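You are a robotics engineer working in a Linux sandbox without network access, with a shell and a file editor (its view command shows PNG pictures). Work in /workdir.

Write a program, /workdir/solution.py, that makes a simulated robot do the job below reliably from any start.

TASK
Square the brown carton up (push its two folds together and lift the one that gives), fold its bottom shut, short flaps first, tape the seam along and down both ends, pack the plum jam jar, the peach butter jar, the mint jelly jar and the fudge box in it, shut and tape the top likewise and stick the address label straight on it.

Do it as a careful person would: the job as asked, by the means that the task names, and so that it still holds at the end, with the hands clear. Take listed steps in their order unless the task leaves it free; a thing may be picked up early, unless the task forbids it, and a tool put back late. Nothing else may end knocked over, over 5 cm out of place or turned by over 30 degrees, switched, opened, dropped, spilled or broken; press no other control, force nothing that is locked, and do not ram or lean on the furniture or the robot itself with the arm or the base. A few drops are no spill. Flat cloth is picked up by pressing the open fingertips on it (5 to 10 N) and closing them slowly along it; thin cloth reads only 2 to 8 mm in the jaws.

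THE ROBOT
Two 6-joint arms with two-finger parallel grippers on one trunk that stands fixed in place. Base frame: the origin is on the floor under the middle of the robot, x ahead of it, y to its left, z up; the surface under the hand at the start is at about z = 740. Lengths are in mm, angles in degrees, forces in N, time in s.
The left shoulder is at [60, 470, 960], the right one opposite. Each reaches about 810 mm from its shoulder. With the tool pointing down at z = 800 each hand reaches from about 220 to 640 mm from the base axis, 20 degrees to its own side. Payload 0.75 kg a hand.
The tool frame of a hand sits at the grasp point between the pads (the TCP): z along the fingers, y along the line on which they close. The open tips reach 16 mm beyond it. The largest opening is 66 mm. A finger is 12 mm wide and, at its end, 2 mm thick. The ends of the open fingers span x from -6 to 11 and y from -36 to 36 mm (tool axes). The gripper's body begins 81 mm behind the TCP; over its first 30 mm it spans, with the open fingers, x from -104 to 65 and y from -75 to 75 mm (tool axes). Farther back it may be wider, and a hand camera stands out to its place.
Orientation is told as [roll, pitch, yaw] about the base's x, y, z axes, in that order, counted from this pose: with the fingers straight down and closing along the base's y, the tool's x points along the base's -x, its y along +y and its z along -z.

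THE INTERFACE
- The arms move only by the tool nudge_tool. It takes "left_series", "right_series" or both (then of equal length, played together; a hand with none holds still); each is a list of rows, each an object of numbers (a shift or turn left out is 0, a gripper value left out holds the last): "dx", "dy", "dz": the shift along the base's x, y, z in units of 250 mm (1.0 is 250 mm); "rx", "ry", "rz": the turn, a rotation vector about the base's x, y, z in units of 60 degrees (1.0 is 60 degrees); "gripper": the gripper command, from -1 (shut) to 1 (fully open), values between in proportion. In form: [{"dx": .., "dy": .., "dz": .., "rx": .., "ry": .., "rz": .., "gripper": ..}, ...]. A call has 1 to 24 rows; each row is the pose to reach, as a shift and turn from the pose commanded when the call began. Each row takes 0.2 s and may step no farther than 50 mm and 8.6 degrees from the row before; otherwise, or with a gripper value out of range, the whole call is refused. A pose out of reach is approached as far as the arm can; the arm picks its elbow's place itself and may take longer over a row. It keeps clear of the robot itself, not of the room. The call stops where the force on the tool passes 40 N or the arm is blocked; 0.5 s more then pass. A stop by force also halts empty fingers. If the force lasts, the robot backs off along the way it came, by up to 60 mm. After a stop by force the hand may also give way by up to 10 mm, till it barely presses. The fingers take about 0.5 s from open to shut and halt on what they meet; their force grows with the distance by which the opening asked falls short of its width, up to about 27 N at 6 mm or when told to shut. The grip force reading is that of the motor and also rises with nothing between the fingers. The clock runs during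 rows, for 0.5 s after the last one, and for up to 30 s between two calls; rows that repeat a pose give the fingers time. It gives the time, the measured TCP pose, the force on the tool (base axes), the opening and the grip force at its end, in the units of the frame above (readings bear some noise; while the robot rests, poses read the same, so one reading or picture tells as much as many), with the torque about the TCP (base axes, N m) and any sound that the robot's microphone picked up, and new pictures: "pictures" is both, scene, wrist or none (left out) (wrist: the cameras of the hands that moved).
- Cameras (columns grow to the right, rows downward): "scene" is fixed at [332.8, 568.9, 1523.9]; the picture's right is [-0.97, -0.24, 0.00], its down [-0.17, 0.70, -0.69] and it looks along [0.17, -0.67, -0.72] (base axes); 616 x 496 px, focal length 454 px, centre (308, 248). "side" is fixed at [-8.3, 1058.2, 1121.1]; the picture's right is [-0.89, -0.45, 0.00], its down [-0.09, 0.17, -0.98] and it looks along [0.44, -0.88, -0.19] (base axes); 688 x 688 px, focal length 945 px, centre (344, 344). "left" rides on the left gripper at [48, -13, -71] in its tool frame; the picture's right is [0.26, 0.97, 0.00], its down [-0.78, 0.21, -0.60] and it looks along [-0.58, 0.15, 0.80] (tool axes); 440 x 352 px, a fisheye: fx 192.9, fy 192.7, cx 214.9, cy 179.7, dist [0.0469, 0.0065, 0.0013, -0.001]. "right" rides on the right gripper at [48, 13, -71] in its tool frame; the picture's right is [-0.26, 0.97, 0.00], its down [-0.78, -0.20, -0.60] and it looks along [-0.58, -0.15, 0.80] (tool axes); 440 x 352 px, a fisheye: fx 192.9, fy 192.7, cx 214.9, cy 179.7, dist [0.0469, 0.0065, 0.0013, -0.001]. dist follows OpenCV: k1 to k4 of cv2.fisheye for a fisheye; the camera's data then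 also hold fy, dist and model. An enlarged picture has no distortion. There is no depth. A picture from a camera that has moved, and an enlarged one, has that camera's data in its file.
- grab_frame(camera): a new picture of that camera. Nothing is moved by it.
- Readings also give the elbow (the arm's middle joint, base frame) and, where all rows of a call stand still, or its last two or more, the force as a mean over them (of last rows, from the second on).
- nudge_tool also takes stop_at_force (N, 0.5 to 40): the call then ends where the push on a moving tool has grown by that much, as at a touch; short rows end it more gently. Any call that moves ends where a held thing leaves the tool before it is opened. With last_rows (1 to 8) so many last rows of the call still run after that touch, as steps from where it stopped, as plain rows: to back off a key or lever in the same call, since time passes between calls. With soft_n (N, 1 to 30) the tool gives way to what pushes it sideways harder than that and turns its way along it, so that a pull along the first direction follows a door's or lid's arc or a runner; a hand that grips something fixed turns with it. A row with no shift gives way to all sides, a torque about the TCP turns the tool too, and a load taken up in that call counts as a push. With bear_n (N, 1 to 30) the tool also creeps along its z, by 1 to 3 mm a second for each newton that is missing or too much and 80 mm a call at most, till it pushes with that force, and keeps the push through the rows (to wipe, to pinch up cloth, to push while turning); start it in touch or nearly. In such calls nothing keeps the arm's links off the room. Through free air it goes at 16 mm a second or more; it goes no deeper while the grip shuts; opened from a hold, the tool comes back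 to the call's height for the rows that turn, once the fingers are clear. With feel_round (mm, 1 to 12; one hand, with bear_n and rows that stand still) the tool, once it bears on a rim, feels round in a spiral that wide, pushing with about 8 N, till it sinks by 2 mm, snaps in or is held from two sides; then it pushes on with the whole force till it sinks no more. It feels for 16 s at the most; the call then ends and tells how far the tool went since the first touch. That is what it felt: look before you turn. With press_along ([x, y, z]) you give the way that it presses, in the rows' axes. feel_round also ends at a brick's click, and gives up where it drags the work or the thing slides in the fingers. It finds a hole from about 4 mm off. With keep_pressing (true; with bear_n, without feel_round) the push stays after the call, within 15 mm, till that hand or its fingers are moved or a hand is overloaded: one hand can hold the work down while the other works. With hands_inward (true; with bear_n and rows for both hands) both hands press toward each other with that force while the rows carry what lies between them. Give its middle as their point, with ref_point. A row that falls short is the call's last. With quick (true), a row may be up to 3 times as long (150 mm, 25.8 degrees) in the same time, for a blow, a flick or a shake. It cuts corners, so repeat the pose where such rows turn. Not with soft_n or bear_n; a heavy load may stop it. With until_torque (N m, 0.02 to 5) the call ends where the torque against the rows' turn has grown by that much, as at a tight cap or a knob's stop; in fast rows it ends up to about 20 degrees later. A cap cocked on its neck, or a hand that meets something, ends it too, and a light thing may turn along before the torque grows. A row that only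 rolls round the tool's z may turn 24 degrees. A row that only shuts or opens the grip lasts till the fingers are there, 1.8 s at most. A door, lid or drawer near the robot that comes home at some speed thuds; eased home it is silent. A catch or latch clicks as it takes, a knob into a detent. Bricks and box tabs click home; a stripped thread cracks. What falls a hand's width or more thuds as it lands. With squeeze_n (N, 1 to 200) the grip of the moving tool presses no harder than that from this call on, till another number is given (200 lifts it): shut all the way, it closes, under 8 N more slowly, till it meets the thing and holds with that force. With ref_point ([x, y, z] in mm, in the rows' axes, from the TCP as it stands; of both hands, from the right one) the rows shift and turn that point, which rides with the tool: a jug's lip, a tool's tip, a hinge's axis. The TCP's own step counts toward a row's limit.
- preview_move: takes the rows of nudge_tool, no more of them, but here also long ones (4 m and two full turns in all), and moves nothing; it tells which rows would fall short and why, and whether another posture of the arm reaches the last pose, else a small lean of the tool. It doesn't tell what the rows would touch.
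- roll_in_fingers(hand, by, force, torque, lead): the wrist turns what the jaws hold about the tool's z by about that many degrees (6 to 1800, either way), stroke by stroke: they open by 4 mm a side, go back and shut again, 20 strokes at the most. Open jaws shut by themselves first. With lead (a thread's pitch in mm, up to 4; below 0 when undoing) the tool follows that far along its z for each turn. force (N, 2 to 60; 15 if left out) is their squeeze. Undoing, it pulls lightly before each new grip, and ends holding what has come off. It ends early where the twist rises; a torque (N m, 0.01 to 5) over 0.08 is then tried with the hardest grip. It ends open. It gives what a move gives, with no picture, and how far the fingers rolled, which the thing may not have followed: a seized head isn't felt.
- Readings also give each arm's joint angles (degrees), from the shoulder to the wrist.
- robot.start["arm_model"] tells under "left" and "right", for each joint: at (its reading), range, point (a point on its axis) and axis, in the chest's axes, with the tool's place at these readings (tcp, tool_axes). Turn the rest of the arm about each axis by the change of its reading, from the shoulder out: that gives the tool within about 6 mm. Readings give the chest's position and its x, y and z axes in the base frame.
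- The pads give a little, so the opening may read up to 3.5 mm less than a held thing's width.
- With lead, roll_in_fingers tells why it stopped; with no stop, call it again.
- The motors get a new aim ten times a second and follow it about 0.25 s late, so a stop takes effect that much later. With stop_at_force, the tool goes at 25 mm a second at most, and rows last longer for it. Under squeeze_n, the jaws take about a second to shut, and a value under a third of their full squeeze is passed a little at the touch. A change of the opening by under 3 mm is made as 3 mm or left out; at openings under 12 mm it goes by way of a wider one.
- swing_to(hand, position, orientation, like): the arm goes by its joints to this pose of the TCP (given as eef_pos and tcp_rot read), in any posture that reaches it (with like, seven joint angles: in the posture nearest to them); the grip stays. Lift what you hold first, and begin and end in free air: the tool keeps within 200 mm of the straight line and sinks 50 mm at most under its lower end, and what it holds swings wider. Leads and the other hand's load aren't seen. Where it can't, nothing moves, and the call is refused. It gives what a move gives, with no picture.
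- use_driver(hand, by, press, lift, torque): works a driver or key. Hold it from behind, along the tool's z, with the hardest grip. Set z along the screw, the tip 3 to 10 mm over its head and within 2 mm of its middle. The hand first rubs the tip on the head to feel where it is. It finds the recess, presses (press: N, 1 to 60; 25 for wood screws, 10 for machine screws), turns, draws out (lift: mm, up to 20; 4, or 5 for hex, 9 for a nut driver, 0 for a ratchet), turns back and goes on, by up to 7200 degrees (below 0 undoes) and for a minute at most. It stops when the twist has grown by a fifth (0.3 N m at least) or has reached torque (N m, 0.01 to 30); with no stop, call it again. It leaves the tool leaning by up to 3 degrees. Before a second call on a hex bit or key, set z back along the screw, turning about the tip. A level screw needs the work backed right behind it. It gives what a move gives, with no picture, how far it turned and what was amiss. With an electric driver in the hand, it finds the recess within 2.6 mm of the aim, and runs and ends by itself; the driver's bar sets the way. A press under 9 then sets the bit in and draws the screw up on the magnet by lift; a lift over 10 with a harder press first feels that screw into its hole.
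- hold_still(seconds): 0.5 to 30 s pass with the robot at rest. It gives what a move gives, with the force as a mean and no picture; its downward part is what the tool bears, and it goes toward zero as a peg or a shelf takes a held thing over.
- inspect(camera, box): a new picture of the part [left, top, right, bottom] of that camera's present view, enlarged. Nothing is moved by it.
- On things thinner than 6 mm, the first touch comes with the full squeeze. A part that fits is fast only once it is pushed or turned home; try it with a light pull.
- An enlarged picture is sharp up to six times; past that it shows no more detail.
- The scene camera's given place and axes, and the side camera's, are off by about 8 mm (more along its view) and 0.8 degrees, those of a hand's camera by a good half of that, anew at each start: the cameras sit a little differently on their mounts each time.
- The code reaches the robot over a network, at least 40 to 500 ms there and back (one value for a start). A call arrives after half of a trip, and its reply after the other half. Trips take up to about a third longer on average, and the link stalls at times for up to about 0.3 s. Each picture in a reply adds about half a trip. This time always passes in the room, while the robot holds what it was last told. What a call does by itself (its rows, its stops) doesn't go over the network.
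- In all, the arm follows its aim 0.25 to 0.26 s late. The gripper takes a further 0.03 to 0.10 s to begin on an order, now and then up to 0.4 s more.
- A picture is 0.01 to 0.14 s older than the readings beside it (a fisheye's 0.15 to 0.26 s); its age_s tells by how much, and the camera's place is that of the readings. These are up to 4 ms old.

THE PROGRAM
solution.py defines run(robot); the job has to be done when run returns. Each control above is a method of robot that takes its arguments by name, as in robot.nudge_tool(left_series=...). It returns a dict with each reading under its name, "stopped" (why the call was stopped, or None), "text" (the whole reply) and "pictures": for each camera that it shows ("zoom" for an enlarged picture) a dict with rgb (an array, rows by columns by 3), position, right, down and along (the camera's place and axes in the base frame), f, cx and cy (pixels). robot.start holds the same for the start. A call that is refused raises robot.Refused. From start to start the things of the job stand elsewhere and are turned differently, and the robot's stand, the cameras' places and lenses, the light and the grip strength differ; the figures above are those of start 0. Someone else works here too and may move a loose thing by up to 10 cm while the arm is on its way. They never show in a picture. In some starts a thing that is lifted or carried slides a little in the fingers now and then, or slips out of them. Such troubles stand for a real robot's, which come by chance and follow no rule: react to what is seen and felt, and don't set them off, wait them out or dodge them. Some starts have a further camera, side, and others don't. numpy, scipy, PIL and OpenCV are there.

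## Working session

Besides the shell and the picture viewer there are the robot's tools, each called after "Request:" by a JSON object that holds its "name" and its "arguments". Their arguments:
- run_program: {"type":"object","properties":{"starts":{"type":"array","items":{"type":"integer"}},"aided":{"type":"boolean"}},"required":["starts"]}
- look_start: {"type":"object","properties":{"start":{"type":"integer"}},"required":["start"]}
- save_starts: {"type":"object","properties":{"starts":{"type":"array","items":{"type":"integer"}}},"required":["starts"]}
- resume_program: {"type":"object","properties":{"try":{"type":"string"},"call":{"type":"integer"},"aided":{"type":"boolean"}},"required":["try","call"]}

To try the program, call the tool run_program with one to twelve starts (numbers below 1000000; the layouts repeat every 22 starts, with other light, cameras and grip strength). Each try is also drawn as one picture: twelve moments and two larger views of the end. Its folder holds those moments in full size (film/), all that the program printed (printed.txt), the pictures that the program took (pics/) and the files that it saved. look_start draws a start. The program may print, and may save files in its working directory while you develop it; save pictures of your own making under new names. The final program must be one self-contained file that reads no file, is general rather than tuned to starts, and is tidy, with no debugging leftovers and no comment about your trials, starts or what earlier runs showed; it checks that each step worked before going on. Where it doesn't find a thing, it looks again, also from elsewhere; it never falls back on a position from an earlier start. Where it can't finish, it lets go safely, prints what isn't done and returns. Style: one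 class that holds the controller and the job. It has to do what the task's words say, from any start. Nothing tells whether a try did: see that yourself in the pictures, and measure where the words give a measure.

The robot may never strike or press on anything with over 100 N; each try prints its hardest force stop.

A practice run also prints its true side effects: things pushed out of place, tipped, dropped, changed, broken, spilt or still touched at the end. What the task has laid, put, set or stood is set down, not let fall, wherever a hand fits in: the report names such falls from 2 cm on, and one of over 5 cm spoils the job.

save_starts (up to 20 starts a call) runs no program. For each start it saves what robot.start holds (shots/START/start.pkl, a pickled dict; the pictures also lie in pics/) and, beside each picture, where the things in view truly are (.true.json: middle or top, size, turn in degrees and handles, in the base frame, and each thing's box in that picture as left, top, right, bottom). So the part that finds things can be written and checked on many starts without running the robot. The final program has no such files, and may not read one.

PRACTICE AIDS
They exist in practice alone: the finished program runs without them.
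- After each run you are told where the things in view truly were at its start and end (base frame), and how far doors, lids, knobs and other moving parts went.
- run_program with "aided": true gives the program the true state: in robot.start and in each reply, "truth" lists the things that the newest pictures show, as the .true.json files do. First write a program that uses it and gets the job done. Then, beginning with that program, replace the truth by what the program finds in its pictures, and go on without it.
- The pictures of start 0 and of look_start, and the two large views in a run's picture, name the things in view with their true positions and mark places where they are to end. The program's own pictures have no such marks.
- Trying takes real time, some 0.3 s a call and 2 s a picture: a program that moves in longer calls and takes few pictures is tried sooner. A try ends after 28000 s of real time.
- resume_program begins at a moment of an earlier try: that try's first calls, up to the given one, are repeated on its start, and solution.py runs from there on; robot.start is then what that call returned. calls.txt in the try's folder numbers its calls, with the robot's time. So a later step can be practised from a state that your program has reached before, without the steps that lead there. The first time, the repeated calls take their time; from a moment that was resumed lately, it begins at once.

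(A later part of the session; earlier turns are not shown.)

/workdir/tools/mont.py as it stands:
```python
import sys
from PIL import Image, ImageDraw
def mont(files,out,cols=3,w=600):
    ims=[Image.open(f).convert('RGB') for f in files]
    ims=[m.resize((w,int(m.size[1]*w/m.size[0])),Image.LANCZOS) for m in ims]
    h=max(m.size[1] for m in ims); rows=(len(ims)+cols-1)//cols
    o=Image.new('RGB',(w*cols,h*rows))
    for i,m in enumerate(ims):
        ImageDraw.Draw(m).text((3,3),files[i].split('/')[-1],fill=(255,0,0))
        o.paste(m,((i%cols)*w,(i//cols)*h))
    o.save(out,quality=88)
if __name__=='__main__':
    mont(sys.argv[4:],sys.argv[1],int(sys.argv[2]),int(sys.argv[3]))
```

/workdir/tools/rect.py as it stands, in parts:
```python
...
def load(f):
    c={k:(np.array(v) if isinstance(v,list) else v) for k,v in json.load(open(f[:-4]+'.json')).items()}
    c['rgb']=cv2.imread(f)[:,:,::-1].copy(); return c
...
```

```bash
cd /workdir && ls && ls exp runs tools && cat mk pv
```

```text
exp
lib.py
mk
pics
pv
runs
shots
solution.py
start0
tools
view
exp:
e1.py
e2.py
e3.py
e4.py
e5.py
e6.py

runs:
003_start0
004_start2
005_start2
006_start2
007_start2
008_start2
009_start2
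010_start2
011_start2
012_start2

tools:
mont.py
rect.py
summ.py
summ2.py
#!/bin/bash
# usage: ./mk exp/file.py start [run tag]   (prints the call number to resume from)
cat lib.py > solution.py
python3 - "$2" "$3" "$4" >> solution.py <<'P'
import json,sys,glob
s=sys.argv[1]
print('Bot.cams={k:{a:(np.array(b) if isinstance(b,list) else b) for a,b in v.items()} for k,v in',{c:json.load(open(f'/workdir/shots/{s}/pics/000_{c}.json')) for c in('scene','side')},'.items()}')
st=None
if sys.argv[2]:
    d=glob.glob('/workdir/runs/%03d*'%int(sys.argv[2]))[0]
    tag,t,st=[x for x in map(json.loads,open(d+'/state.txt')) if str(x[0])==sys.argv[3]][-1]
    n=[l.split()[0] for l in open(d+'/calls.txt') if l.split()[0].isdigit() and float(l.split()[1])<=t+.051][-1]
    print('resume',d,n,file=sys.stderr)
print('ST=',st)
P
cat $1 >> solution.py
python3 -c "import ast;ast.parse(open('/workdir/solution.py').read())"
#!/bin/bash
# usage: ./pv run cols width [first last]: montage of the run's pictures to view/a.jpg
d=$(ls -d runs/$(printf %03d $1)*); f=$(ls $d/pics/*.png | grep -v /000_ | sed -n "${4:-1},${5:-99}p")
python3 tools/mont.py view/a.jpg $2 $3 $f
```

```bash
cd /workdir && cat lib.py && cat exp/e3.py exp/e6.py
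```

```text
import math, json
import numpy as np
from scipy.spatial.transform import Rotation as Rot
np.set_printoptions(precision=1, suppress=True, linewidth=160)
R0 = np.diag([-1., 1., -1.])
SH = {'left': np.array([60., 470., 960.]), 'right': np.array([60., -470., 960.])}
def V(*a): return np.array(a, float)
def unit(v): v = np.asarray(v, float); return v/np.linalg.norm(v)
def rot(ax, deg): return Rot.from_rotvec(unit(ax)*math.radians(deg)).as_matrix()
def Rx(d): return rot([1,0,0], d)
def Ry(d): return rot([0,1,0], d)
def Rz(d): return rot([0,0,1], d)
def rpy2R(r): return Rot.from_euler('xyz', r, degrees=True).as_matrix() @ R0
def R2rpy(R): return Rot.from_matrix(R @ R0).as_euler('xyz', degrees=True)
def rv(R): return np.degrees(Rot.from_matrix(R).as_rotvec())
def frame(z, y=None, x=None):
    z = unit(z)
    if y is not None:
        y = np.asarray(y, float); y = unit(y - z*(y@z)); return np.c_[np.cross(y, z), y, z]
    x = np.asarray(x, float); x = unit(x - z*(x@z)); return np.c_[x, np.cross(z, x), z]
LIM = np.array([[-175,175],[-104,70],[2,178],[-175,175],[-105,126],[-175,175]], float)
def fk(side, q):
    s = -1 if side == 'left' else 1
    A = Rz(s*q[0]); e1 = math.radians(78.79-q[1]); e2 = 90-q[1]-q[2]
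    el = SH[side] + A @ V(math.cos(e1), 0, math.sin(e1))*305.9
    F = A @ Ry(-e2); w = el + F[:, 0]*300
    T = F @ Rx(s*q[3]) @ Ry(q[4]) @ Rx(s*q[5])
    R = np.c_[-T[:, 2], T[:, 1], T[:, 0]]
    return w + R[:, 2]*199.7, R, el, w
def ik(side, p, R):
    s = -1 if side == 'left' else 1
    w = p - R[:, 2]*199.7 - SH[side]
    az = math.degrees(math.atan2(w[1], w[0])); r = math.hypot(w[0], w[1]); d = math.hypot(r, w[2])
    if d > 605.5: return []
    a = math.degrees(math.acos((305.9**2+d*d-300**2)/(2*305.9*d))); b = math.degrees(math.acos((300**2+d*d-305.9**2)/(2*300*d)))
    e = math.degrees(math.atan2(w[2], r)); q1 = 78.79-(e+a); q2 = 90-q1-(e-b)
    F = Rz(az) @ Ry(-(e-b)); M = F.T @ np.c_[R[:, 2], R[:, 1], -R[:, 0]]
    q4 = math.degrees(math.acos(np.clip(M[0,0],-1,1)))
    q3 = math.degrees(math.atan2(M[1,0], -M[2,0])); q5 = math.degrees(math.atan2(M[0,1], M[0,2]))
    wr = lambda a: (a+180) % 360-180
    return [V(s*az,q1,q2,s*q3,q4,s*q5), V(s*az,q1,q2,s*wr(q3+180),-q4,s*wr(q5+180))]
def margin(q): return min((q-LIM[:,0]).min(), (LIM[:,1]-q).min())
LO = V(-.17,.15,.05,-.3,-.3,-.3); HI = V(.17,2.2,1.0,.25,.3,.3)
def mix(a, b, t):
    return a[0]+(b[0]-a[0])*t, Rot.from_rotvec(np.radians(rv(b[1]@a[1].T))*t).as_matrix()@a[1]
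def gap(a, b): return np.linalg.norm(a[0]-b[0]), np.linalg.norm(rv(a[1]@b[1].T))
class Bot:
    def __init__(self, robot, st=None):
        self.r = robot; self.last = robot.start; self.truth = {}; self.fresh = {}
        if 'left_eef_pos' not in self.last: self.last = robot.hold_still(seconds=0.5)
        self.cmd = {}; self.qd = {}; self.off = {}; self.raw = {}
        for s in SH:
            self.off[s] = (LO+HI)/2; self.sync(s)
            if st:
                self.qd[s] = V(*st[s][:6]); self.off[s] = V(*st[s][6:]); self.cmd[s] = fk(s, self.qd[s])[:2]; self.raw[s] = fk(s, self.qd[s]-self.off[s])[:2]
    def near(self, s, p, R, q):
        sol = ik(s, p, R)
        if not sol: raise RuntimeError('unreachable %s %s %s' % (s, p, R[:,2]))
        return min(sol, key=lambda x: np.abs(x-q).sum())
    def sync(self, s):
        self.cmd[s] = self.pose(s); self.qd[s] = self.near(s, *self.cmd[s], self.q(s)); self.raw[s] = fk(s, self.qd[s]-self.off[s])[:2]
    def pose(self, s): return V(*self.last[s+'_eef_pos']), rpy2R(self.last[s+'_tcp_rot'])
    def q(self, s): return np.delete(V(*self.last[s+'_joint angles']), 2)
    def force(self, s): return V(*self.last[s+'_contact_force'])
    def show(self, tag='', sides=('left','right')):
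        o = [str(tag)]
        for s in sides:
            p, R = self.pose(s); cp, cR = self.cmd[s]
            o.append('%s %s e%s F%s o%.1f' % (s[0], np.round(p).astype(int), np.round(p-cp).astype(int), np.round(self.force(s)).astype(int), self.last[s+'_opening']))
        print(' '.join(' '.join(o).split()))
    def path(self, left=None, right=None, v=150., w=30., hold=0, comp=True, **kw):
        paths = {s: x for s, x in (('left', left), ('right', right)) if x is not None}
        cur = {s: self.cmd[s] for s in paths}; st = {s: (self.qd[s], self.off[s], self.raw[s]) for s in paths}; rows = []
        for k in range(len(next(iter(paths.values())))):
            n = 1; tg = {}
            for s in paths:
                p, R, g = (list(paths[s][k])+[None, None])[:3]
                tg[s] = cur[s][0] if p is None else np.asarray(p, float), cur[s][1] if R is None else R, g
                d, a = gap(tg[s], cur[s]); n = max(n, math.ceil(d/(v*.2)-1e-6), math.ceil(a/(w*.2)-1e-6))
            for i in range(1, n+1):
                new = {}; m = 1
                for s in paths:
                    q = self.near(s, *mix(cur[s], tg[s], i/n), st[s][0]); dq = q-st[s][0]
                    if margin(q) < 0: print('  ! limit', s, q)
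                    off = np.clip(st[s][1]-dq*15, LO, HI) if comp else st[s][1]
                    new[s] = q, off, fk(s, q-off)[:2]
                    d, a = gap(new[s][2], st[s][2]); m = max(m, math.ceil(d/49), math.ceil(a/8.4))
                for j in range(1, m+1):
                    rows.append({s: (new[s][0], new[s][1], mix(st[s][2], new[s][2], j/m), tg[s][2]) for s in paths})
                st = new
            cur = {s: tg[s][:2] for s in paths}
        rows += [rows[-1]]*hold
        for a in range(0, len(rows), 24):
            args = {}
            for s in paths:
                p0, Rc = self.raw[s]; ser = []
                for r in rows[a:a+24]:
                    (p, R), g = r[s][2:]
                    d = (p-p0)/250; r = rv(R@Rc.T)/60
                    row = dict(dx=d[0], dy=d[1], dz=d[2], rx=r[0], ry=r[1], rz=r[2])
                    if g is not None: row['gripper'] = np.clip(g/33-1, -1, 1)
                    ser.append({k: float(x) for k, x in row.items()})
                args[s+'_series'] = ser
            self.last = self.r.nudge_tool(**args, **kw)
            extra = [l for l in self.last['text'].split('\n') if not l.startswith(('left_', 'right_', 'time', 'chest')) and 'joints allow' not in l]
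            if extra: print('  !', extra)
            for s in paths:
                self.qd[s], self.off[s], self.raw[s] = rows[a:a+24][-1][s][:3]; self.cmd[s] = fk(s, self.qd[s])[:2]
            if self.last['stopped']:
                for s in paths: self.sync(s)
                return False
        return True
    def go(self, s, p=None, R=None, g=None, **kw): return self.path(**{s: [(p, R, g)]}, **kw)
    def by(self, s, d, **kw): return self.go(s, self.cmd[s][0]+np.asarray(d, float), **kw)
    def grip(self, s, g, **kw): return self.go(s, g=g, hold=2, **kw)
    def swing(self, s, p, R, q=None):
        if q is None: q = max(ik(s, np.asarray(p, float), R)[:1], key=margin)
        self.last = self.r.swing_to(hand=s, position=[float(x) for x in p], orientation=[float(x) for x in R2rpy(R)], like=[float(x) for x in np.insert(q, 2, 0)])
        if self.last['stopped']: print('  ! swing', self.last['stopped'])
        self.raw[s] = (np.asarray(p, float), R); self.cmd[s] = self.pose(s); self.qd[s] = self.near(s, *self.cmd[s], self.q(s)); self.off[s] = self.qd[s]-self.near(s, *self.raw[s], self.q(s))
    def zoom(self, cam, p, half):
        c = self.cams[cam]; d = np.asarray(p, float)-c['position']; z = d@c['along']
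        u = c['cx']+c['f']*(d@c['right'])/z; v = c['cy']+c['f']*(d@c['down'])/z; h = c['f']*half/z
        H, W = 2*c['cy'], 2*c['cx']; hw = h*W/H
        r = self.r.inspect(camera=cam, box=[int(max(0,u-hw)), int(max(0,v-h)), int(min(W,u+hw)), int(min(H,v+h))])
        self.note(r); return r
    def snap(self, cam):
        r = self.r.grab_frame(camera=cam); self.note(r); return r
    def note(self, r):
        t = r.get('truth') or []
        if isinstance(t, dict): t = t['things']
        self.fresh = {x['name']: x for x in t}; self.truth.update(self.fresh)
    def carton(self, tag=''):
        t = self.fresh; c = t.get('brown carton')
        print(tag, 'C', c and (c['centre'], c['yaw'], c['tilt']), ' '.join('%s=%g' % (''.join(w[0] for w in n.split()[2:]), x['now']) for n, x in sorted(t.items()) if 'now' in x))
    def state(self, tag=''):
        with open('state.txt', 'a') as f: f.write(json.dumps([tag, self.last['time'], {s: [round(float(x),3) for x in np.r_[self.qd[s], self.off[s]]] for s in SH}])+'\n')
def tip(p, R, t=16.): return np.asarray(p, float)-R[:,2]*t, R
CAMP = {'left': V(48,-13,-71), 'right': V(48,13,-71)}
def aim(s, eye, at, y):
    """tool pose that puts the camera at eye, with `at` seen 25 deg off the tool z toward the image top"""
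    R = frame(np.asarray(at, float)-eye, y=y) @ Ry(8)
    return np.asarray(eye, float)-R@CAMP[s], R
ROLLER = V(228,-35,0)
def gunR(al, az=0):
    a = math.radians(al); u = V(math.cos(a),0,-math.sin(a)); v = V(math.sin(a),0,math.cos(a))
    return Rz(az)@np.c_[u, v, np.cross(u, v)]
def gunpose(roller, al, az=0, grasp=V(42,0,0), Rg=R0):
    G = gunR(al, az); return np.asarray(roller, float)+G@(grasp-ROLLER), G@Rg
def run(robot):
    b=Bot(robot,ST)
    X=465;YL=182;YR=-162
    def RL(t): return Rx(-t)@frame(V(0,0,-1),x=V(0,1,0))
    def RR(t): return Rx(t)@frame(V(0,0,-1),x=V(0,-1,0))
    b.path(left=[tip((X,YL+15,748),RL(15))],right=[tip((X,YR-15,748),RR(12))],v=40)
    b.path(left=[tip((X,YL+15,744),RL(15))],right=[tip((X,YR-15,746),RR(20))],v=40)
    b.path(left=[tip((X,YL-6,744),RL(15))],right=[tip((X,YR+6,746),RR(20))],v=20); b.show('in')
    b.path(left=[tip((X,YL-6,744),RL(18))],right=[tip((X,YR+8,785),RR(20))],v=30); b.show('up')
    for d in (10,14,18,22,26,30):
        b.path(left=[tip((X,YL-d,744),RL(18))],right=[tip((X,YR+d,785),RR(20))],v=20); b.show(d)
        b.zoom('scene',V(X,0,780),200); b.carton()
        if b.truth['brown carton back wall']['now']<174: break
    else: return
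    b.state('pop')
    for a in (25,35,50,70,90):
        r=145; d=r*(1-math.cos(math.radians(a))); e=-8 if a<40 else -3
        b.path(left=[tip((X,YL+e-d*.7,744),RL(15+a*.4))],right=[tip((X,YR-e+d*.3,746+(r-5)*math.sin(math.radians(a))),RR(20))],v=50); b.show(a)
        b.zoom('scene',V(X,0,800),200); b.carton()
        if b.truth['brown carton back wall']['now']>177: return
    b.state('sq')
    b.by('right',(0,-60,0),v=30); b.by('right',(0,-30,60)); b.show('off')
    b.zoom('scene',V(X,0,800),200); b.carton()
def run(robot):
    b=Bot(robot,ST)
    X=465
    def RL(t): return Rx(-t)@frame(V(0,0,-1),x=V(0,1,0))
    def RR(t): return Rx(t)@frame(V(0,0,-1),x=V(0,-1,0))
    yl=b.cmd['left'][0][1]+16*b.cmd['left'][1][1,2]; pr=b.cmd['right'][0]+16*b.cmd['right'][1][:,2]; print(yl,pr)
    def at(a,r=200):
        c,s=math.cos(math.radians(a)),math.sin(math.radians(a))
        b.path(left=[tip((X,yl-r*(1-c),744+r*s),RL(51+a*.3))],right=[tip(pr-V(0,min(a,10)*.5,0),RR(20+a*.15))],v=50); b.show(a)
    for a in (4,10,20,30,40,50):
        at(a)
        if a>4: b.zoom('scene',V(X,0,860),200); b.carton()
    b.state('over')
    for a in (40,30,20,10,0): 
        at(a)
    b.zoom('scene',V(X,0,860),200); b.carton()
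    b.path(left=[(b.cmd['left'][0]+V(0,40,10),None)],right=[(b.cmd['right'][0]+V(0,-50,0),None)],v=30)
    b.zoom('scene',V(X,0,860),200); b.carton()
    b.state('done')
```

```bash
cd /workdir && cat runs/009_start2/calls.txt | cut -c1-150; cat runs/009_start2/state.txt; tail -40 runs/009_start2/printed.txt
```

```text
1 2.2 s swing_to
2 4.3 s swing_to
3 5.9 s nudge_tool
4 7.0 s nudge_tool
5 7.8 s nudge_tool
6 8.8 s nudge_tool
7 10.6 s nudge_tool
8 12.6 s nudge_tool
9 13.3 s nudge_tool
10 13.4 s inspect
11 14.3 s nudge_tool
12 14.3 s inspect
13 15.2 s nudge_tool
14 15.2 s inspect
15 16.1 s nudge_tool
16 16.1 s inspect
17 17.5 s nudge_tool
18 17.5 s inspect
19 18.8 s nudge_tool
20 18.8 s inspect
21 20.4 s nudge_tool
22 20.5 s inspect
23 21.7 s nudge_tool
24 21.8 s inspect
25 23.2 s nudge_tool
26 23.3 s inspect
27 25.9 s nudge_tool
28 27.1 s nudge_tool
29 27.1 s inspect
["pop", 16.1, {"left": [31.0, 41.813, 88.691, 23.141, 42.377, -75.239, -0.17, 0.15, 1.0, 0.25, -0.3, -0.3], "right": [32.32, 38.31, 86.415, 23.392, 46.719, -72.568, -0.17, 0.15, 1.0, 0.25, -0.3, -0.3]}]
["sq", 23.2, {"left": [29.041, 49.96, 89.434, 79.724, 43.671, -124.508, -0.17, 0.15, 1.0, -0.3, -0.3, 0.3], "right": [34.728, 31.713, 76.811, 18.728, 61.1, -62.891, -0.17, 0.15, 1.0, 0.25, -0.3, -0.3]}]
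in l [470 189 760] e[5 9 1] F[-5 9 4] o66.1 r [ 468 -170 761] e[ 3 -9 0] F[ -8 -13 7] o66.1
up l [472 189 761] e[7 8 2] F[5 4 3] o65.8 r [ 470 -169 795] e[ 5 -10 -5] F[-1 -8 -2] o66.1
10 l [472 189 761] e[ 7 12 1] F[-5 10 5] o65.8 r [ 471 -169 797] e[ 6 -12 -3] F[ -4 -12 1] o66.1
 C ([464.0, 85.0, 751.0], -89.0, 6) btf=0 bw=178 ftf=-0 lbf=0 ltf=0 lw=2 rbf=-0 rtf=-0
14 l [472 188 761] e[ 7 15 1] F[-8 15 10] o65.5 r [ 473 -169 796] e[ 8 -15 -4] F[ -5 -14 1] o66.1
 C ([465.0, 85.0, 751.0], -89.0, 5) btf=0 bw=178 ftf=-0 lbf=0 ltf=0 lw=2 rbf=-0 rtf=-0
18 l [473 188 761] e[ 8 19 2] F[-12 20 11] o64.8 r [ 474 -169 794] e[ 9 -20 -6] F[ -4 -16 2] o66.1
 C ([465.0, 84.0, 751.0], -89.0, 5) btf=0 bw=178 ftf=-0 lbf=0 ltf=0 lw=2 rbf=-0 rtf=-0
22 l [474 187 761] e[ 9 22 1] F[-11 23 12] o64.8 r [ 476 -169 793] e[ 11 -24 -7] F[ -5 -18 2] o66.1
 C ([467.0, 83.0, 743.0], -89.0, 1) btf=0 bw=167.9 ftf=-0 lbf=0 ltf=0 lw=12.1 rbf=-0 rtf=-0
25 l [475 183 761] e[10 12 2] F[ 3 10 4] o65.8 r [ 472 -169 816] e[ 7 -13 -4] F[ 6 -4 -1] o66.1
 C ([466.0, 76.0, 743.0], -90.0, 0) btf=0 bw=157.2 ftf=0.1 lbf=0 ltf=0 lw=22.8 rbf=-0 rtf=-0
35 l [476 178 760] e[11 14 2] F[ 0 13 7] o65.8 r [ 472 -162 840] e[ 7 -11 -1] F[-1 -8 1] o66.1
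 C ([467.0, 68.0, 743.0], -90.0, 1) btf=0 bw=145 ftf=0.1 lbf=0 ltf=0 lw=35 rbf=-0 rtf=-0
50 l [476 165 760] e[11 13 2] F[ 0 12 8] o65.8 r [ 470 -155 868] e[ 5 -6 -1] F[ 0 -4 -1] o65.8
 C ([466.0, 52.0, 744.0], -90.0, 1) btf=0 bw=130.3 ftf=0.1 lbf=0 ltf=0 lw=49.7 rbf=-0 rtf=-0 rw=49.7
70 l [476 135 758] e[11 12 2] F[-4 12 6] o65.8 r [ 469 -140 896] e[ 4 -4 4] F[ 0 -4 0] o65.8
 C ([468.0, 19.0, 745.0], -91.0, 2) btf=0 bw=107.2 ftf=0.1 lbf=0 ltf=0 lw=72.8 rbf=-0 rtf=-0 rw=72.8
90 l [477 101 756] e[12 11 2] F[-5 10 6] o65.8 r [ 469 -123 904] e[ 4 -2 3] F[-5 -5 3] o66.1
 C ([468.0, -16.0, 746.0], -91.0, 2) bbf=0 btf=0 bw=85.3 lbf=0 ltf=0 lw=94.7 rbf=-0 rtf=-0 rw=94.7
off l [471 92 756] e[6 2 2] F[-3 4 4] o66.1 r [ 467 -212 961] e[ 2 -1 0] F[ 0 0 -3] o66.1
 C ([463.0, -26.0, 744.0], -90.0, 1) bbf=0 btf=0 bw=142.4 fbf=0.4 ftf=0.1 lbf=0 ltf=0 lw=37.6 rtf=0
```

View /workdir/start0/pics/000_scene.png

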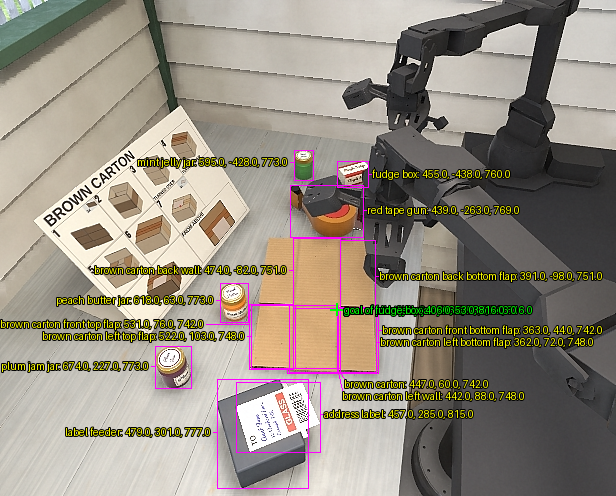

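Request:
{"name": "resume_program", "arguments": {"try": "009_start2", "call": 25, "aided": true}}

```text
start 2: the program ran to its end; ended at 41 s after 19 calls; force stops 0; side effects: none; picture: runs/013_start2/film.png
truly, at the start (base frame, mm): brown carton middle [465.0, 82.0, 742.0], turned -90.0 degrees; plum jam jar middle [665.0, 209.0, 773.0], turned -21.0 degrees; brown carton inside top [423.0, 82.0, 816.0], turned -90.0 degrees; peach butter jar middle [664.0, 446.0, 773.0], turned -117.0 degrees; mint jelly jar middle [583.0, -393.0, 773.0], turned -55.0 degrees; fudge box middle [712.0, -365.0, 760.0], turned 94.0 degrees; address label middle [415.0, 380.0, 815.0], turned -90.0 degrees; brown carton left bottom flap middle [384.0, 110.0, 748.0], turned to 0.0 degrees (shut 90.0, open 0.0); label feeder middle [441.0, 380.0, 777.0], turned -90.0 degrees; brown carton left wall middle [465.0, 110.0, 748.0], turned to 2.0 degrees (shut 90.0, open 0.0); brown carton front bottom flap middle [380.0, 82.0, 742.0], turned to 0.0 degrees (shut 90.0, open 0.0); brown carton left top flap middle [546.0, 110.0, 748.0], turned to 0.0 degrees (shut 90.0, open 0.0); brown carton front top flap middle [550.0, 82.0, 742.0], turned to 0.0 degrees (shut 90.0, open 0.0); brown carton back bottom flap middle [380.0, -62.0, 751.0], turned to 0.0 degrees (shut 90.0, open 0.0); brown carton back wall middle [465.0, -62.0, 751.0], turned to 178.0 degrees (shut 90.0, open 0.0); brown carton right bottom flap middle [384.0, -90.0, 744.0], turned to -0.0 degrees (shut 90.0, open 0.0)
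truly, at the end (base frame, mm): brown carton middle [462.0, -28.0, 742.0], turned -90.0 degrees; plum jam jar middle [665.0, 209.0, 773.0], turned -21.0 degrees; brown carton inside top [420.0, -28.0, 816.0], turned -90.0 degrees; peach butter jar middle [664.0, 446.0, 773.0], turned -117.0 degrees; mint jelly jar middle [583.0, -393.0, 773.0], turned -55.0 degrees; fudge box middle [712.0, -365.0, 760.0], turned 94.0 degrees; address label middle [415.0, 380.0, 815.0], turned -90.0 degrees; brown carton left wall middle [462.0, 59.0, 815.0], turned to 78.3 degrees (shut 90.0, open 0.0); brown carton right wall middle [462.0, -145.0, 814.0], turned to 78.3 degrees (shut 90.0, open 0.0); brown carton back wall middle [462.0, -58.0, 887.0], turned to 101.7 degrees (shut 90.0, open 0.0); brown carton right top flap middle [543.0, -145.0, 814.0], turned to -0.0 degrees (shut 90.0, open 0.0); brown carton left top flap middle [543.0, 59.0, 815.0], turned to 0.0 degrees (shut 90.0, open 0.0); brown carton left bottom flap middle [381.0, 59.0, 815.0], turned to 0.0 degrees (shut 90.0, open 0.0); brown carton right bottom flap middle [381.0, -145.0, 814.0], turned to -0.0 degrees (shut 90.0, open 0.0); brown carton back top flap middle [547.0, -58.0, 887.0], turned to 0.0 degrees (shut 90.0, open 0.0); brown carton back bottom flap middle [377.0, -58.0, 887.0], turned to 0.0 degrees (shut 90.0, open 0.0)
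truly, parts that move: brown carton left bottom flap turns from 90 (shut) to 0 (open) degrees: 0 at the start, 0 to 0 on the way, 0 at the end; brown carton left wall turns from 90 (shut) to 0 (open) degrees: 2 at the start, 2 to 135 on the way, 78.3 at the end; brown carton front bottom flap turns from 90 (shut) to 0 (open) degrees: 0 at the start, 0 to 0 on the way, 0 at the end; brown carton left top flap turns from 90 (shut) to 0 (open) degrees: 0 at the start, 0 to 0 on the way, 0 at the end; brown carton front top flap turns from 90 (shut) to 0 (open) degrees: 0 at the start, 0 to 0.1 on the way, 0.1 at the end; brown carton back bottom flap turns from 90 (shut) to 0 (open) degrees: 0 at the start, 0 to 0 on the way, 0 at the end; brown carton back wall turns from 90 (shut) to 0 (open) degrees: 178 at the start, 45 to 178 on the way, 101.7 at the end; brown carton right bottom flap turns from 90 (shut) to 0 (open) degrees: -0 at the start, -0 to -0 on the way, -0 at the end
77.4954567994963 [ 465.  -115.5  886. ]
4 l [468 96 760] e[ 3 7 -7] F[ 5 0 -5] o66.1 r [ 467 -124 903] e[ 2 -1 2] F[4 3 2] o66.1
10 l [467 92 781] e[ 2 5 -7] F[ 6 -2 -5] o66.1 r [ 467 -127 903] e[ 2 -1 2] F[6 2 3] o66.1
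 C ([463.0, -24.0, 758.0], -90.0, 9) bbf=0 btf=0 bw=76.8 lbf=0 ltf=0 lw=103.2 rbf=-0 rtf=-0 rw=103.2
20 l [465 83 812] e[ 0 4 -9] F[ 3 0 -4] o66.1 r [ 467 -128 903] e[ 2 -1 2] F[5 1 2] o66.1
 C ([462.0, -30.0, 774.0], -90.0, 19) bbf=0 btf=0 bw=67 lbf=0 ltf=0 lw=113 rbf=-0 rtf=-0 rw=113
30 l [467 67 846] e[ 2 3 -6] F[ 0 3 -2] o66.1 r [ 467 -129 902] e[ 2 -2 2] F[4 1 2] o66.1
 C ([462.0, -38.0, 791.0], -90.0, 29) bbf=0 btf=0 bw=55.9 lbf=0 ltf=0 lw=124.1 rbf=-0 rtf=-0 rw=124.1
40 l [467 48 874] e[ 2 3 -6] F[-1 3 -2] o66.1 r [ 467 -129 902] e[ 2 -1 2] F[3 2 2] o65.8
 C ([462.0, -48.0, 804.0], -89.0, 39) bbf=0 btf=0 bw=45.8 lbf=0 ltf=0 lw=134.2 rbf=-0 rtf=-0 rw=134.2
50 l [476 34 896] e[11 13 -8] F[-2 12 -2] o66.1 r [ 474 -141 902] e[ 9 -13 2] F[ 4 -8 4] o65.8
 C ([468.0, -51.0, 816.0], -92.0, 48) bbf=0 btf=0 bw=45 lbf=0 ltf=0 lw=135 rbf=-0 rtf=-0 rw=135
40 l [469 48 876] e[ 4 3 -4] F[ 4 -1 -1] o66.1 r [ 468 -129 902] e[ 3 -2 2] F[-3 -4 2] o66.1
30 l [468 67 850] e[ 3 2 -2] F[2 1 1] o66.1 r [ 468 -128 902] e[3 0 2] F[-3 -3 3] o66.1
20 l [466 81 819] e[ 1 2 -2] F[0 0 2] o66.1 r [ 467 -127 903] e[2 0 2] F[-4 -3 2] o66.1
10 l [466 89 787] e[ 1 2 -1] F[-4 3 2] o66.1 r [ 467 -126 903] e[2 0 2] F[-3 -3 3] o66.1
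0 l [468 90 756] e[3 0 2] F[-6 7 6] o65.5 r [ 467 -121 902] e[2 0 1] F[-6 -4 1] o66.1
 C ([462.0, -28.0, 746.0], -90.0, 2) bbf=0 btf=0 bw=79.5 lbf=0 ltf=0 lw=100.5 rbf=-0 rtf=-0 rw=100.5
 C ([462.0, -28.0, 742.0], -90.0, 0) bbf=0 btf=0 bw=101.7 lbf=0 ltf=0 lw=78.3 rbf=-0 rtf=-0 rw=78.3
```

```bash
cd /workdir && ls view runs/012_start2/pics runs/004_start2/pics runs/005_start2/pics runs/006_start2/pics runs/003_start0/pics | grep -v json | tr '\n' ' '; cat exp/e5.py; python3 -c "
import json
t=json.load(open('shots/2/pics/000_scene.true.json'))
for x in (t if isinstance(t,list) else t['things']): print(x)
" | cut -c1-330 | grep -v flap
```

```text
runs/012_start2/pics: 000_left.png 000_right.png 000_scene.png 000_side.png 007_zoom.png 010_zoom.png 011_right.png 013_zoom.png 026_zoom.png 031_zoom.png 033_zoom.png  view: a.jpg b.jpg scenes.jpg def run(robot):
    b=Bot(robot,ST)
    H=V(397,-290,769); G=Rz(6); U=-12; g=H+G@V(U,0,0)
    b.swing('right',g+V(0,0,150),G@R0); b.go('right',g+V(0,0,60),G@R0,50); b.go('right',g,v=60)
    b.grip('right',0)
    def T():
        t=b.fresh.get('red tape gun'); print(t and (t['centre'],t['yaw'],t['tilt'],t['handles'],t['foot_top_z']), b.last['right_wrist_torque']); return t
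    b.path(right=[(g+V(10,0,100),None),(g+V(50,5,200),None),(g+V(80,8,290),None)],v=80); b.show('lift',['right']); b.zoom('scene',g+V(80,0,200),200); T()
    b.go('right',R=G@Ry(-25)@R0); b.show('tilt',['right']); b.zoom('scene',g+V(80,0,200),200); t=T()
    b.snap('right')
    ga=math.radians(90-t['tilt']-25); print('gamma',math.degrees(ga))
    Rg=frame(V(math.cos(ga),0,-math.sin(ga)),y=V(0,1,0))
    def gp(p,al): return gunpose(p,al,90,V(U,0,0),Rg)
    b.go('right',*gp(V(440,40,850),60),w=20); b.show('work',['right']); b.zoom('scene',V(440,-30,930),200); T()
    b.swing('left',V(465,150,900),R0); b.go('left',*tip((465,145,765),R0),30); b.go('left',*tip((465,145,743),R0),v=20); b.show('hold')
    b.go('right',*gp(V(440,20,790),60),w=20);
    b.state('ready')
    for z in (775,770,765,760,755,750):
        b.go('right',*gp(V(440,20,z),60),v=40); b.show(z,['right'])
    b.zoom('scene',V(440,0,790),90); T()
    for y in (0,-40,-100):
        b.go('right',*gp(V(440,y,750),60),v=40); b.show(y,['right'])
    b.zoom('scene',V(440,-50,790),110); T()
    b.state('laid')
    b.go('right',*gp(V(440,-120,790),60),v=40); b.show('up',['right'])
    b.zoom('scene',V(440,-50,790),110); T(); print(b.fresh.keys())
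{'name': 'brown carton', 'centre': [465.0, 82.0, 742.0], 'size': [200.0, 96.0, 4.0], 'yaw': -90.0, 'tilt': 0, 'foot_top_z': [740.0, 743.0]}
{'name': 'plum jam jar', 'centre': [665.0, 209.0, 773.0], 'size': [52.0, 52.0, 66.0], 'yaw': -21.0, 'tilt': 0, 'foot_top_z': [740.0, 806.0], 'box': [351, 357, 385, 405]}
{'name': 'brown carton inside', 'top': [423.0, 82.0, 816.0], 'size': [188.0, 133.0], 'yaw': -90.0}
{'name': 'peach butter jar', 'centre': [664.0, 446.0, 773.0], 'size': [52.0, 52.0, 66.0], 'yaw': -117.0, 'tilt': 0, 'foot_top_z': [740.0, 806.0], 'box': [492, 408, 536, 459]}
{'name': 'mint jelly jar', 'centre': [583.0, -393.0, 773.0], 'size': [52.0, 52.0, 66.0], 'yaw': -55.0, 'tilt': 0, 'foot_top_z': [740.0, 806.0], 'box': [89, 231, 122, 269]}
{'name': 'fudge box', 'centre': [712.0, -365.0, 760.0], 'size': [80.0, 45.0, 40.0], 'yaw': 94.0, 'tilt': 0, 'foot_top_z': [740.0, 780.0], 'box': [48, 281, 103, 321]}
{'name': 'address label', 'centre': [415.0, 380.0, 815.0], 'size': [76.0, 114.0, 0.0], 'yaw': -90.0, 'tilt': 0, 'foot_top_z': [814.0, 816.0], 'box': [476, 268, 528, 322]}
{'name': 'label feeder', 'centre': [441.0, 380.0, 777.0], 'size': [120.0, 118.0, 75.0], 'yaw': -90.0, 'tilt': 0, 'foot_top_z': [740.0, 815.0], 'box': [453, 275, 537, 363]}
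{'name': 'brown carton left wall', 'centre': [465.0, 110.0, 748.0], 'moves': 'turns', 'axis': [-1.0, 0.0, 0.0], 'pivot': [465.0, 38.0, 749.0], 'now': 2.0, 'shut_open': [90.0, 0.0], 'box': [310, 267, 394, 322]}
{'name': 'brown carton back wall', 'centre': [465.0, -62.0, 751.0], 'moves': 'turns', 'axis': [-1.0, 0.0, 0.0], 'pivot': [465.0, -162.0, 749.0], 'now': 178.0, 'shut_open': [90.0, 0.0], 'box': [220, 240, 328, 298]}ls: cannot access 'runs/004_start2/pics': No such file or directory
ls: cannot access 'runs/005_start2/pics': No such file or directory
ls: cannot access 'runs/006_start2/pics': No such file or directory
ls: cannot access 'runs/003_start0/pics': No such file or directory
```

```bash
cd /workdir && ls runs/013_start2/pics runs/013_start2/film | grep -v json | tr '\n' ' '; cat runs/013_start2/state.txt; tail -5 runs/013_start2/calls.txt; python3 tools/mont.py view/a.jpg 2 600 runs/012_start2/pics/007_zoom.png runs/012_start2/pics/013_zoom.png runs/012_start2/pics/026_zoom.png $(ls runs/013_start2/pics/*.png | tail -1)
```

```text
runs/013_start2/film: 00_0s.png 01_6s.png 02_6s.png 03_13s.png 04_19s.png 05_24s.png 06_24s.png 07_30s.png 08_36s.png 09_41s.png 10_41s.png 11_41s.png  runs/013_start2/pics: 033_zoom.png 035_zoom.png 037_zoom.png 040_zoom.png 042_zoom.png 049_zoom.png 052_zoom.png ["over", 31.4, {"left": [33.385, 39.541, 84.652, 85.956, 49.881, -115.422, -0.17, 1.355, 1.0, -0.3, -0.035, -0.3], "right": [31.676, 29.337, 83.227, 28.423, 55.648, -72.159, 0.17, 2.2, 0.05, -0.3, 0.3, 0.3]}]
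["done", 40.9, {"left": [24.536, 46.319, 95.091, 78.776, 46.117, -128.069, 0.17, 2.2, 0.05, 0.25, -0.3, 0.3], "right": [29.67, 26.72, 85.323, 20.206, 59.363, -69.396, 0.17, 2.2, 0.05, -0.3, 0.3, 0.3]}]
40 37.0 s nudge_tool
41 38.4 s nudge_tool
42 38.5 s inspect
43 40.9 s nudge_tool
44 41.0 s inspect
```

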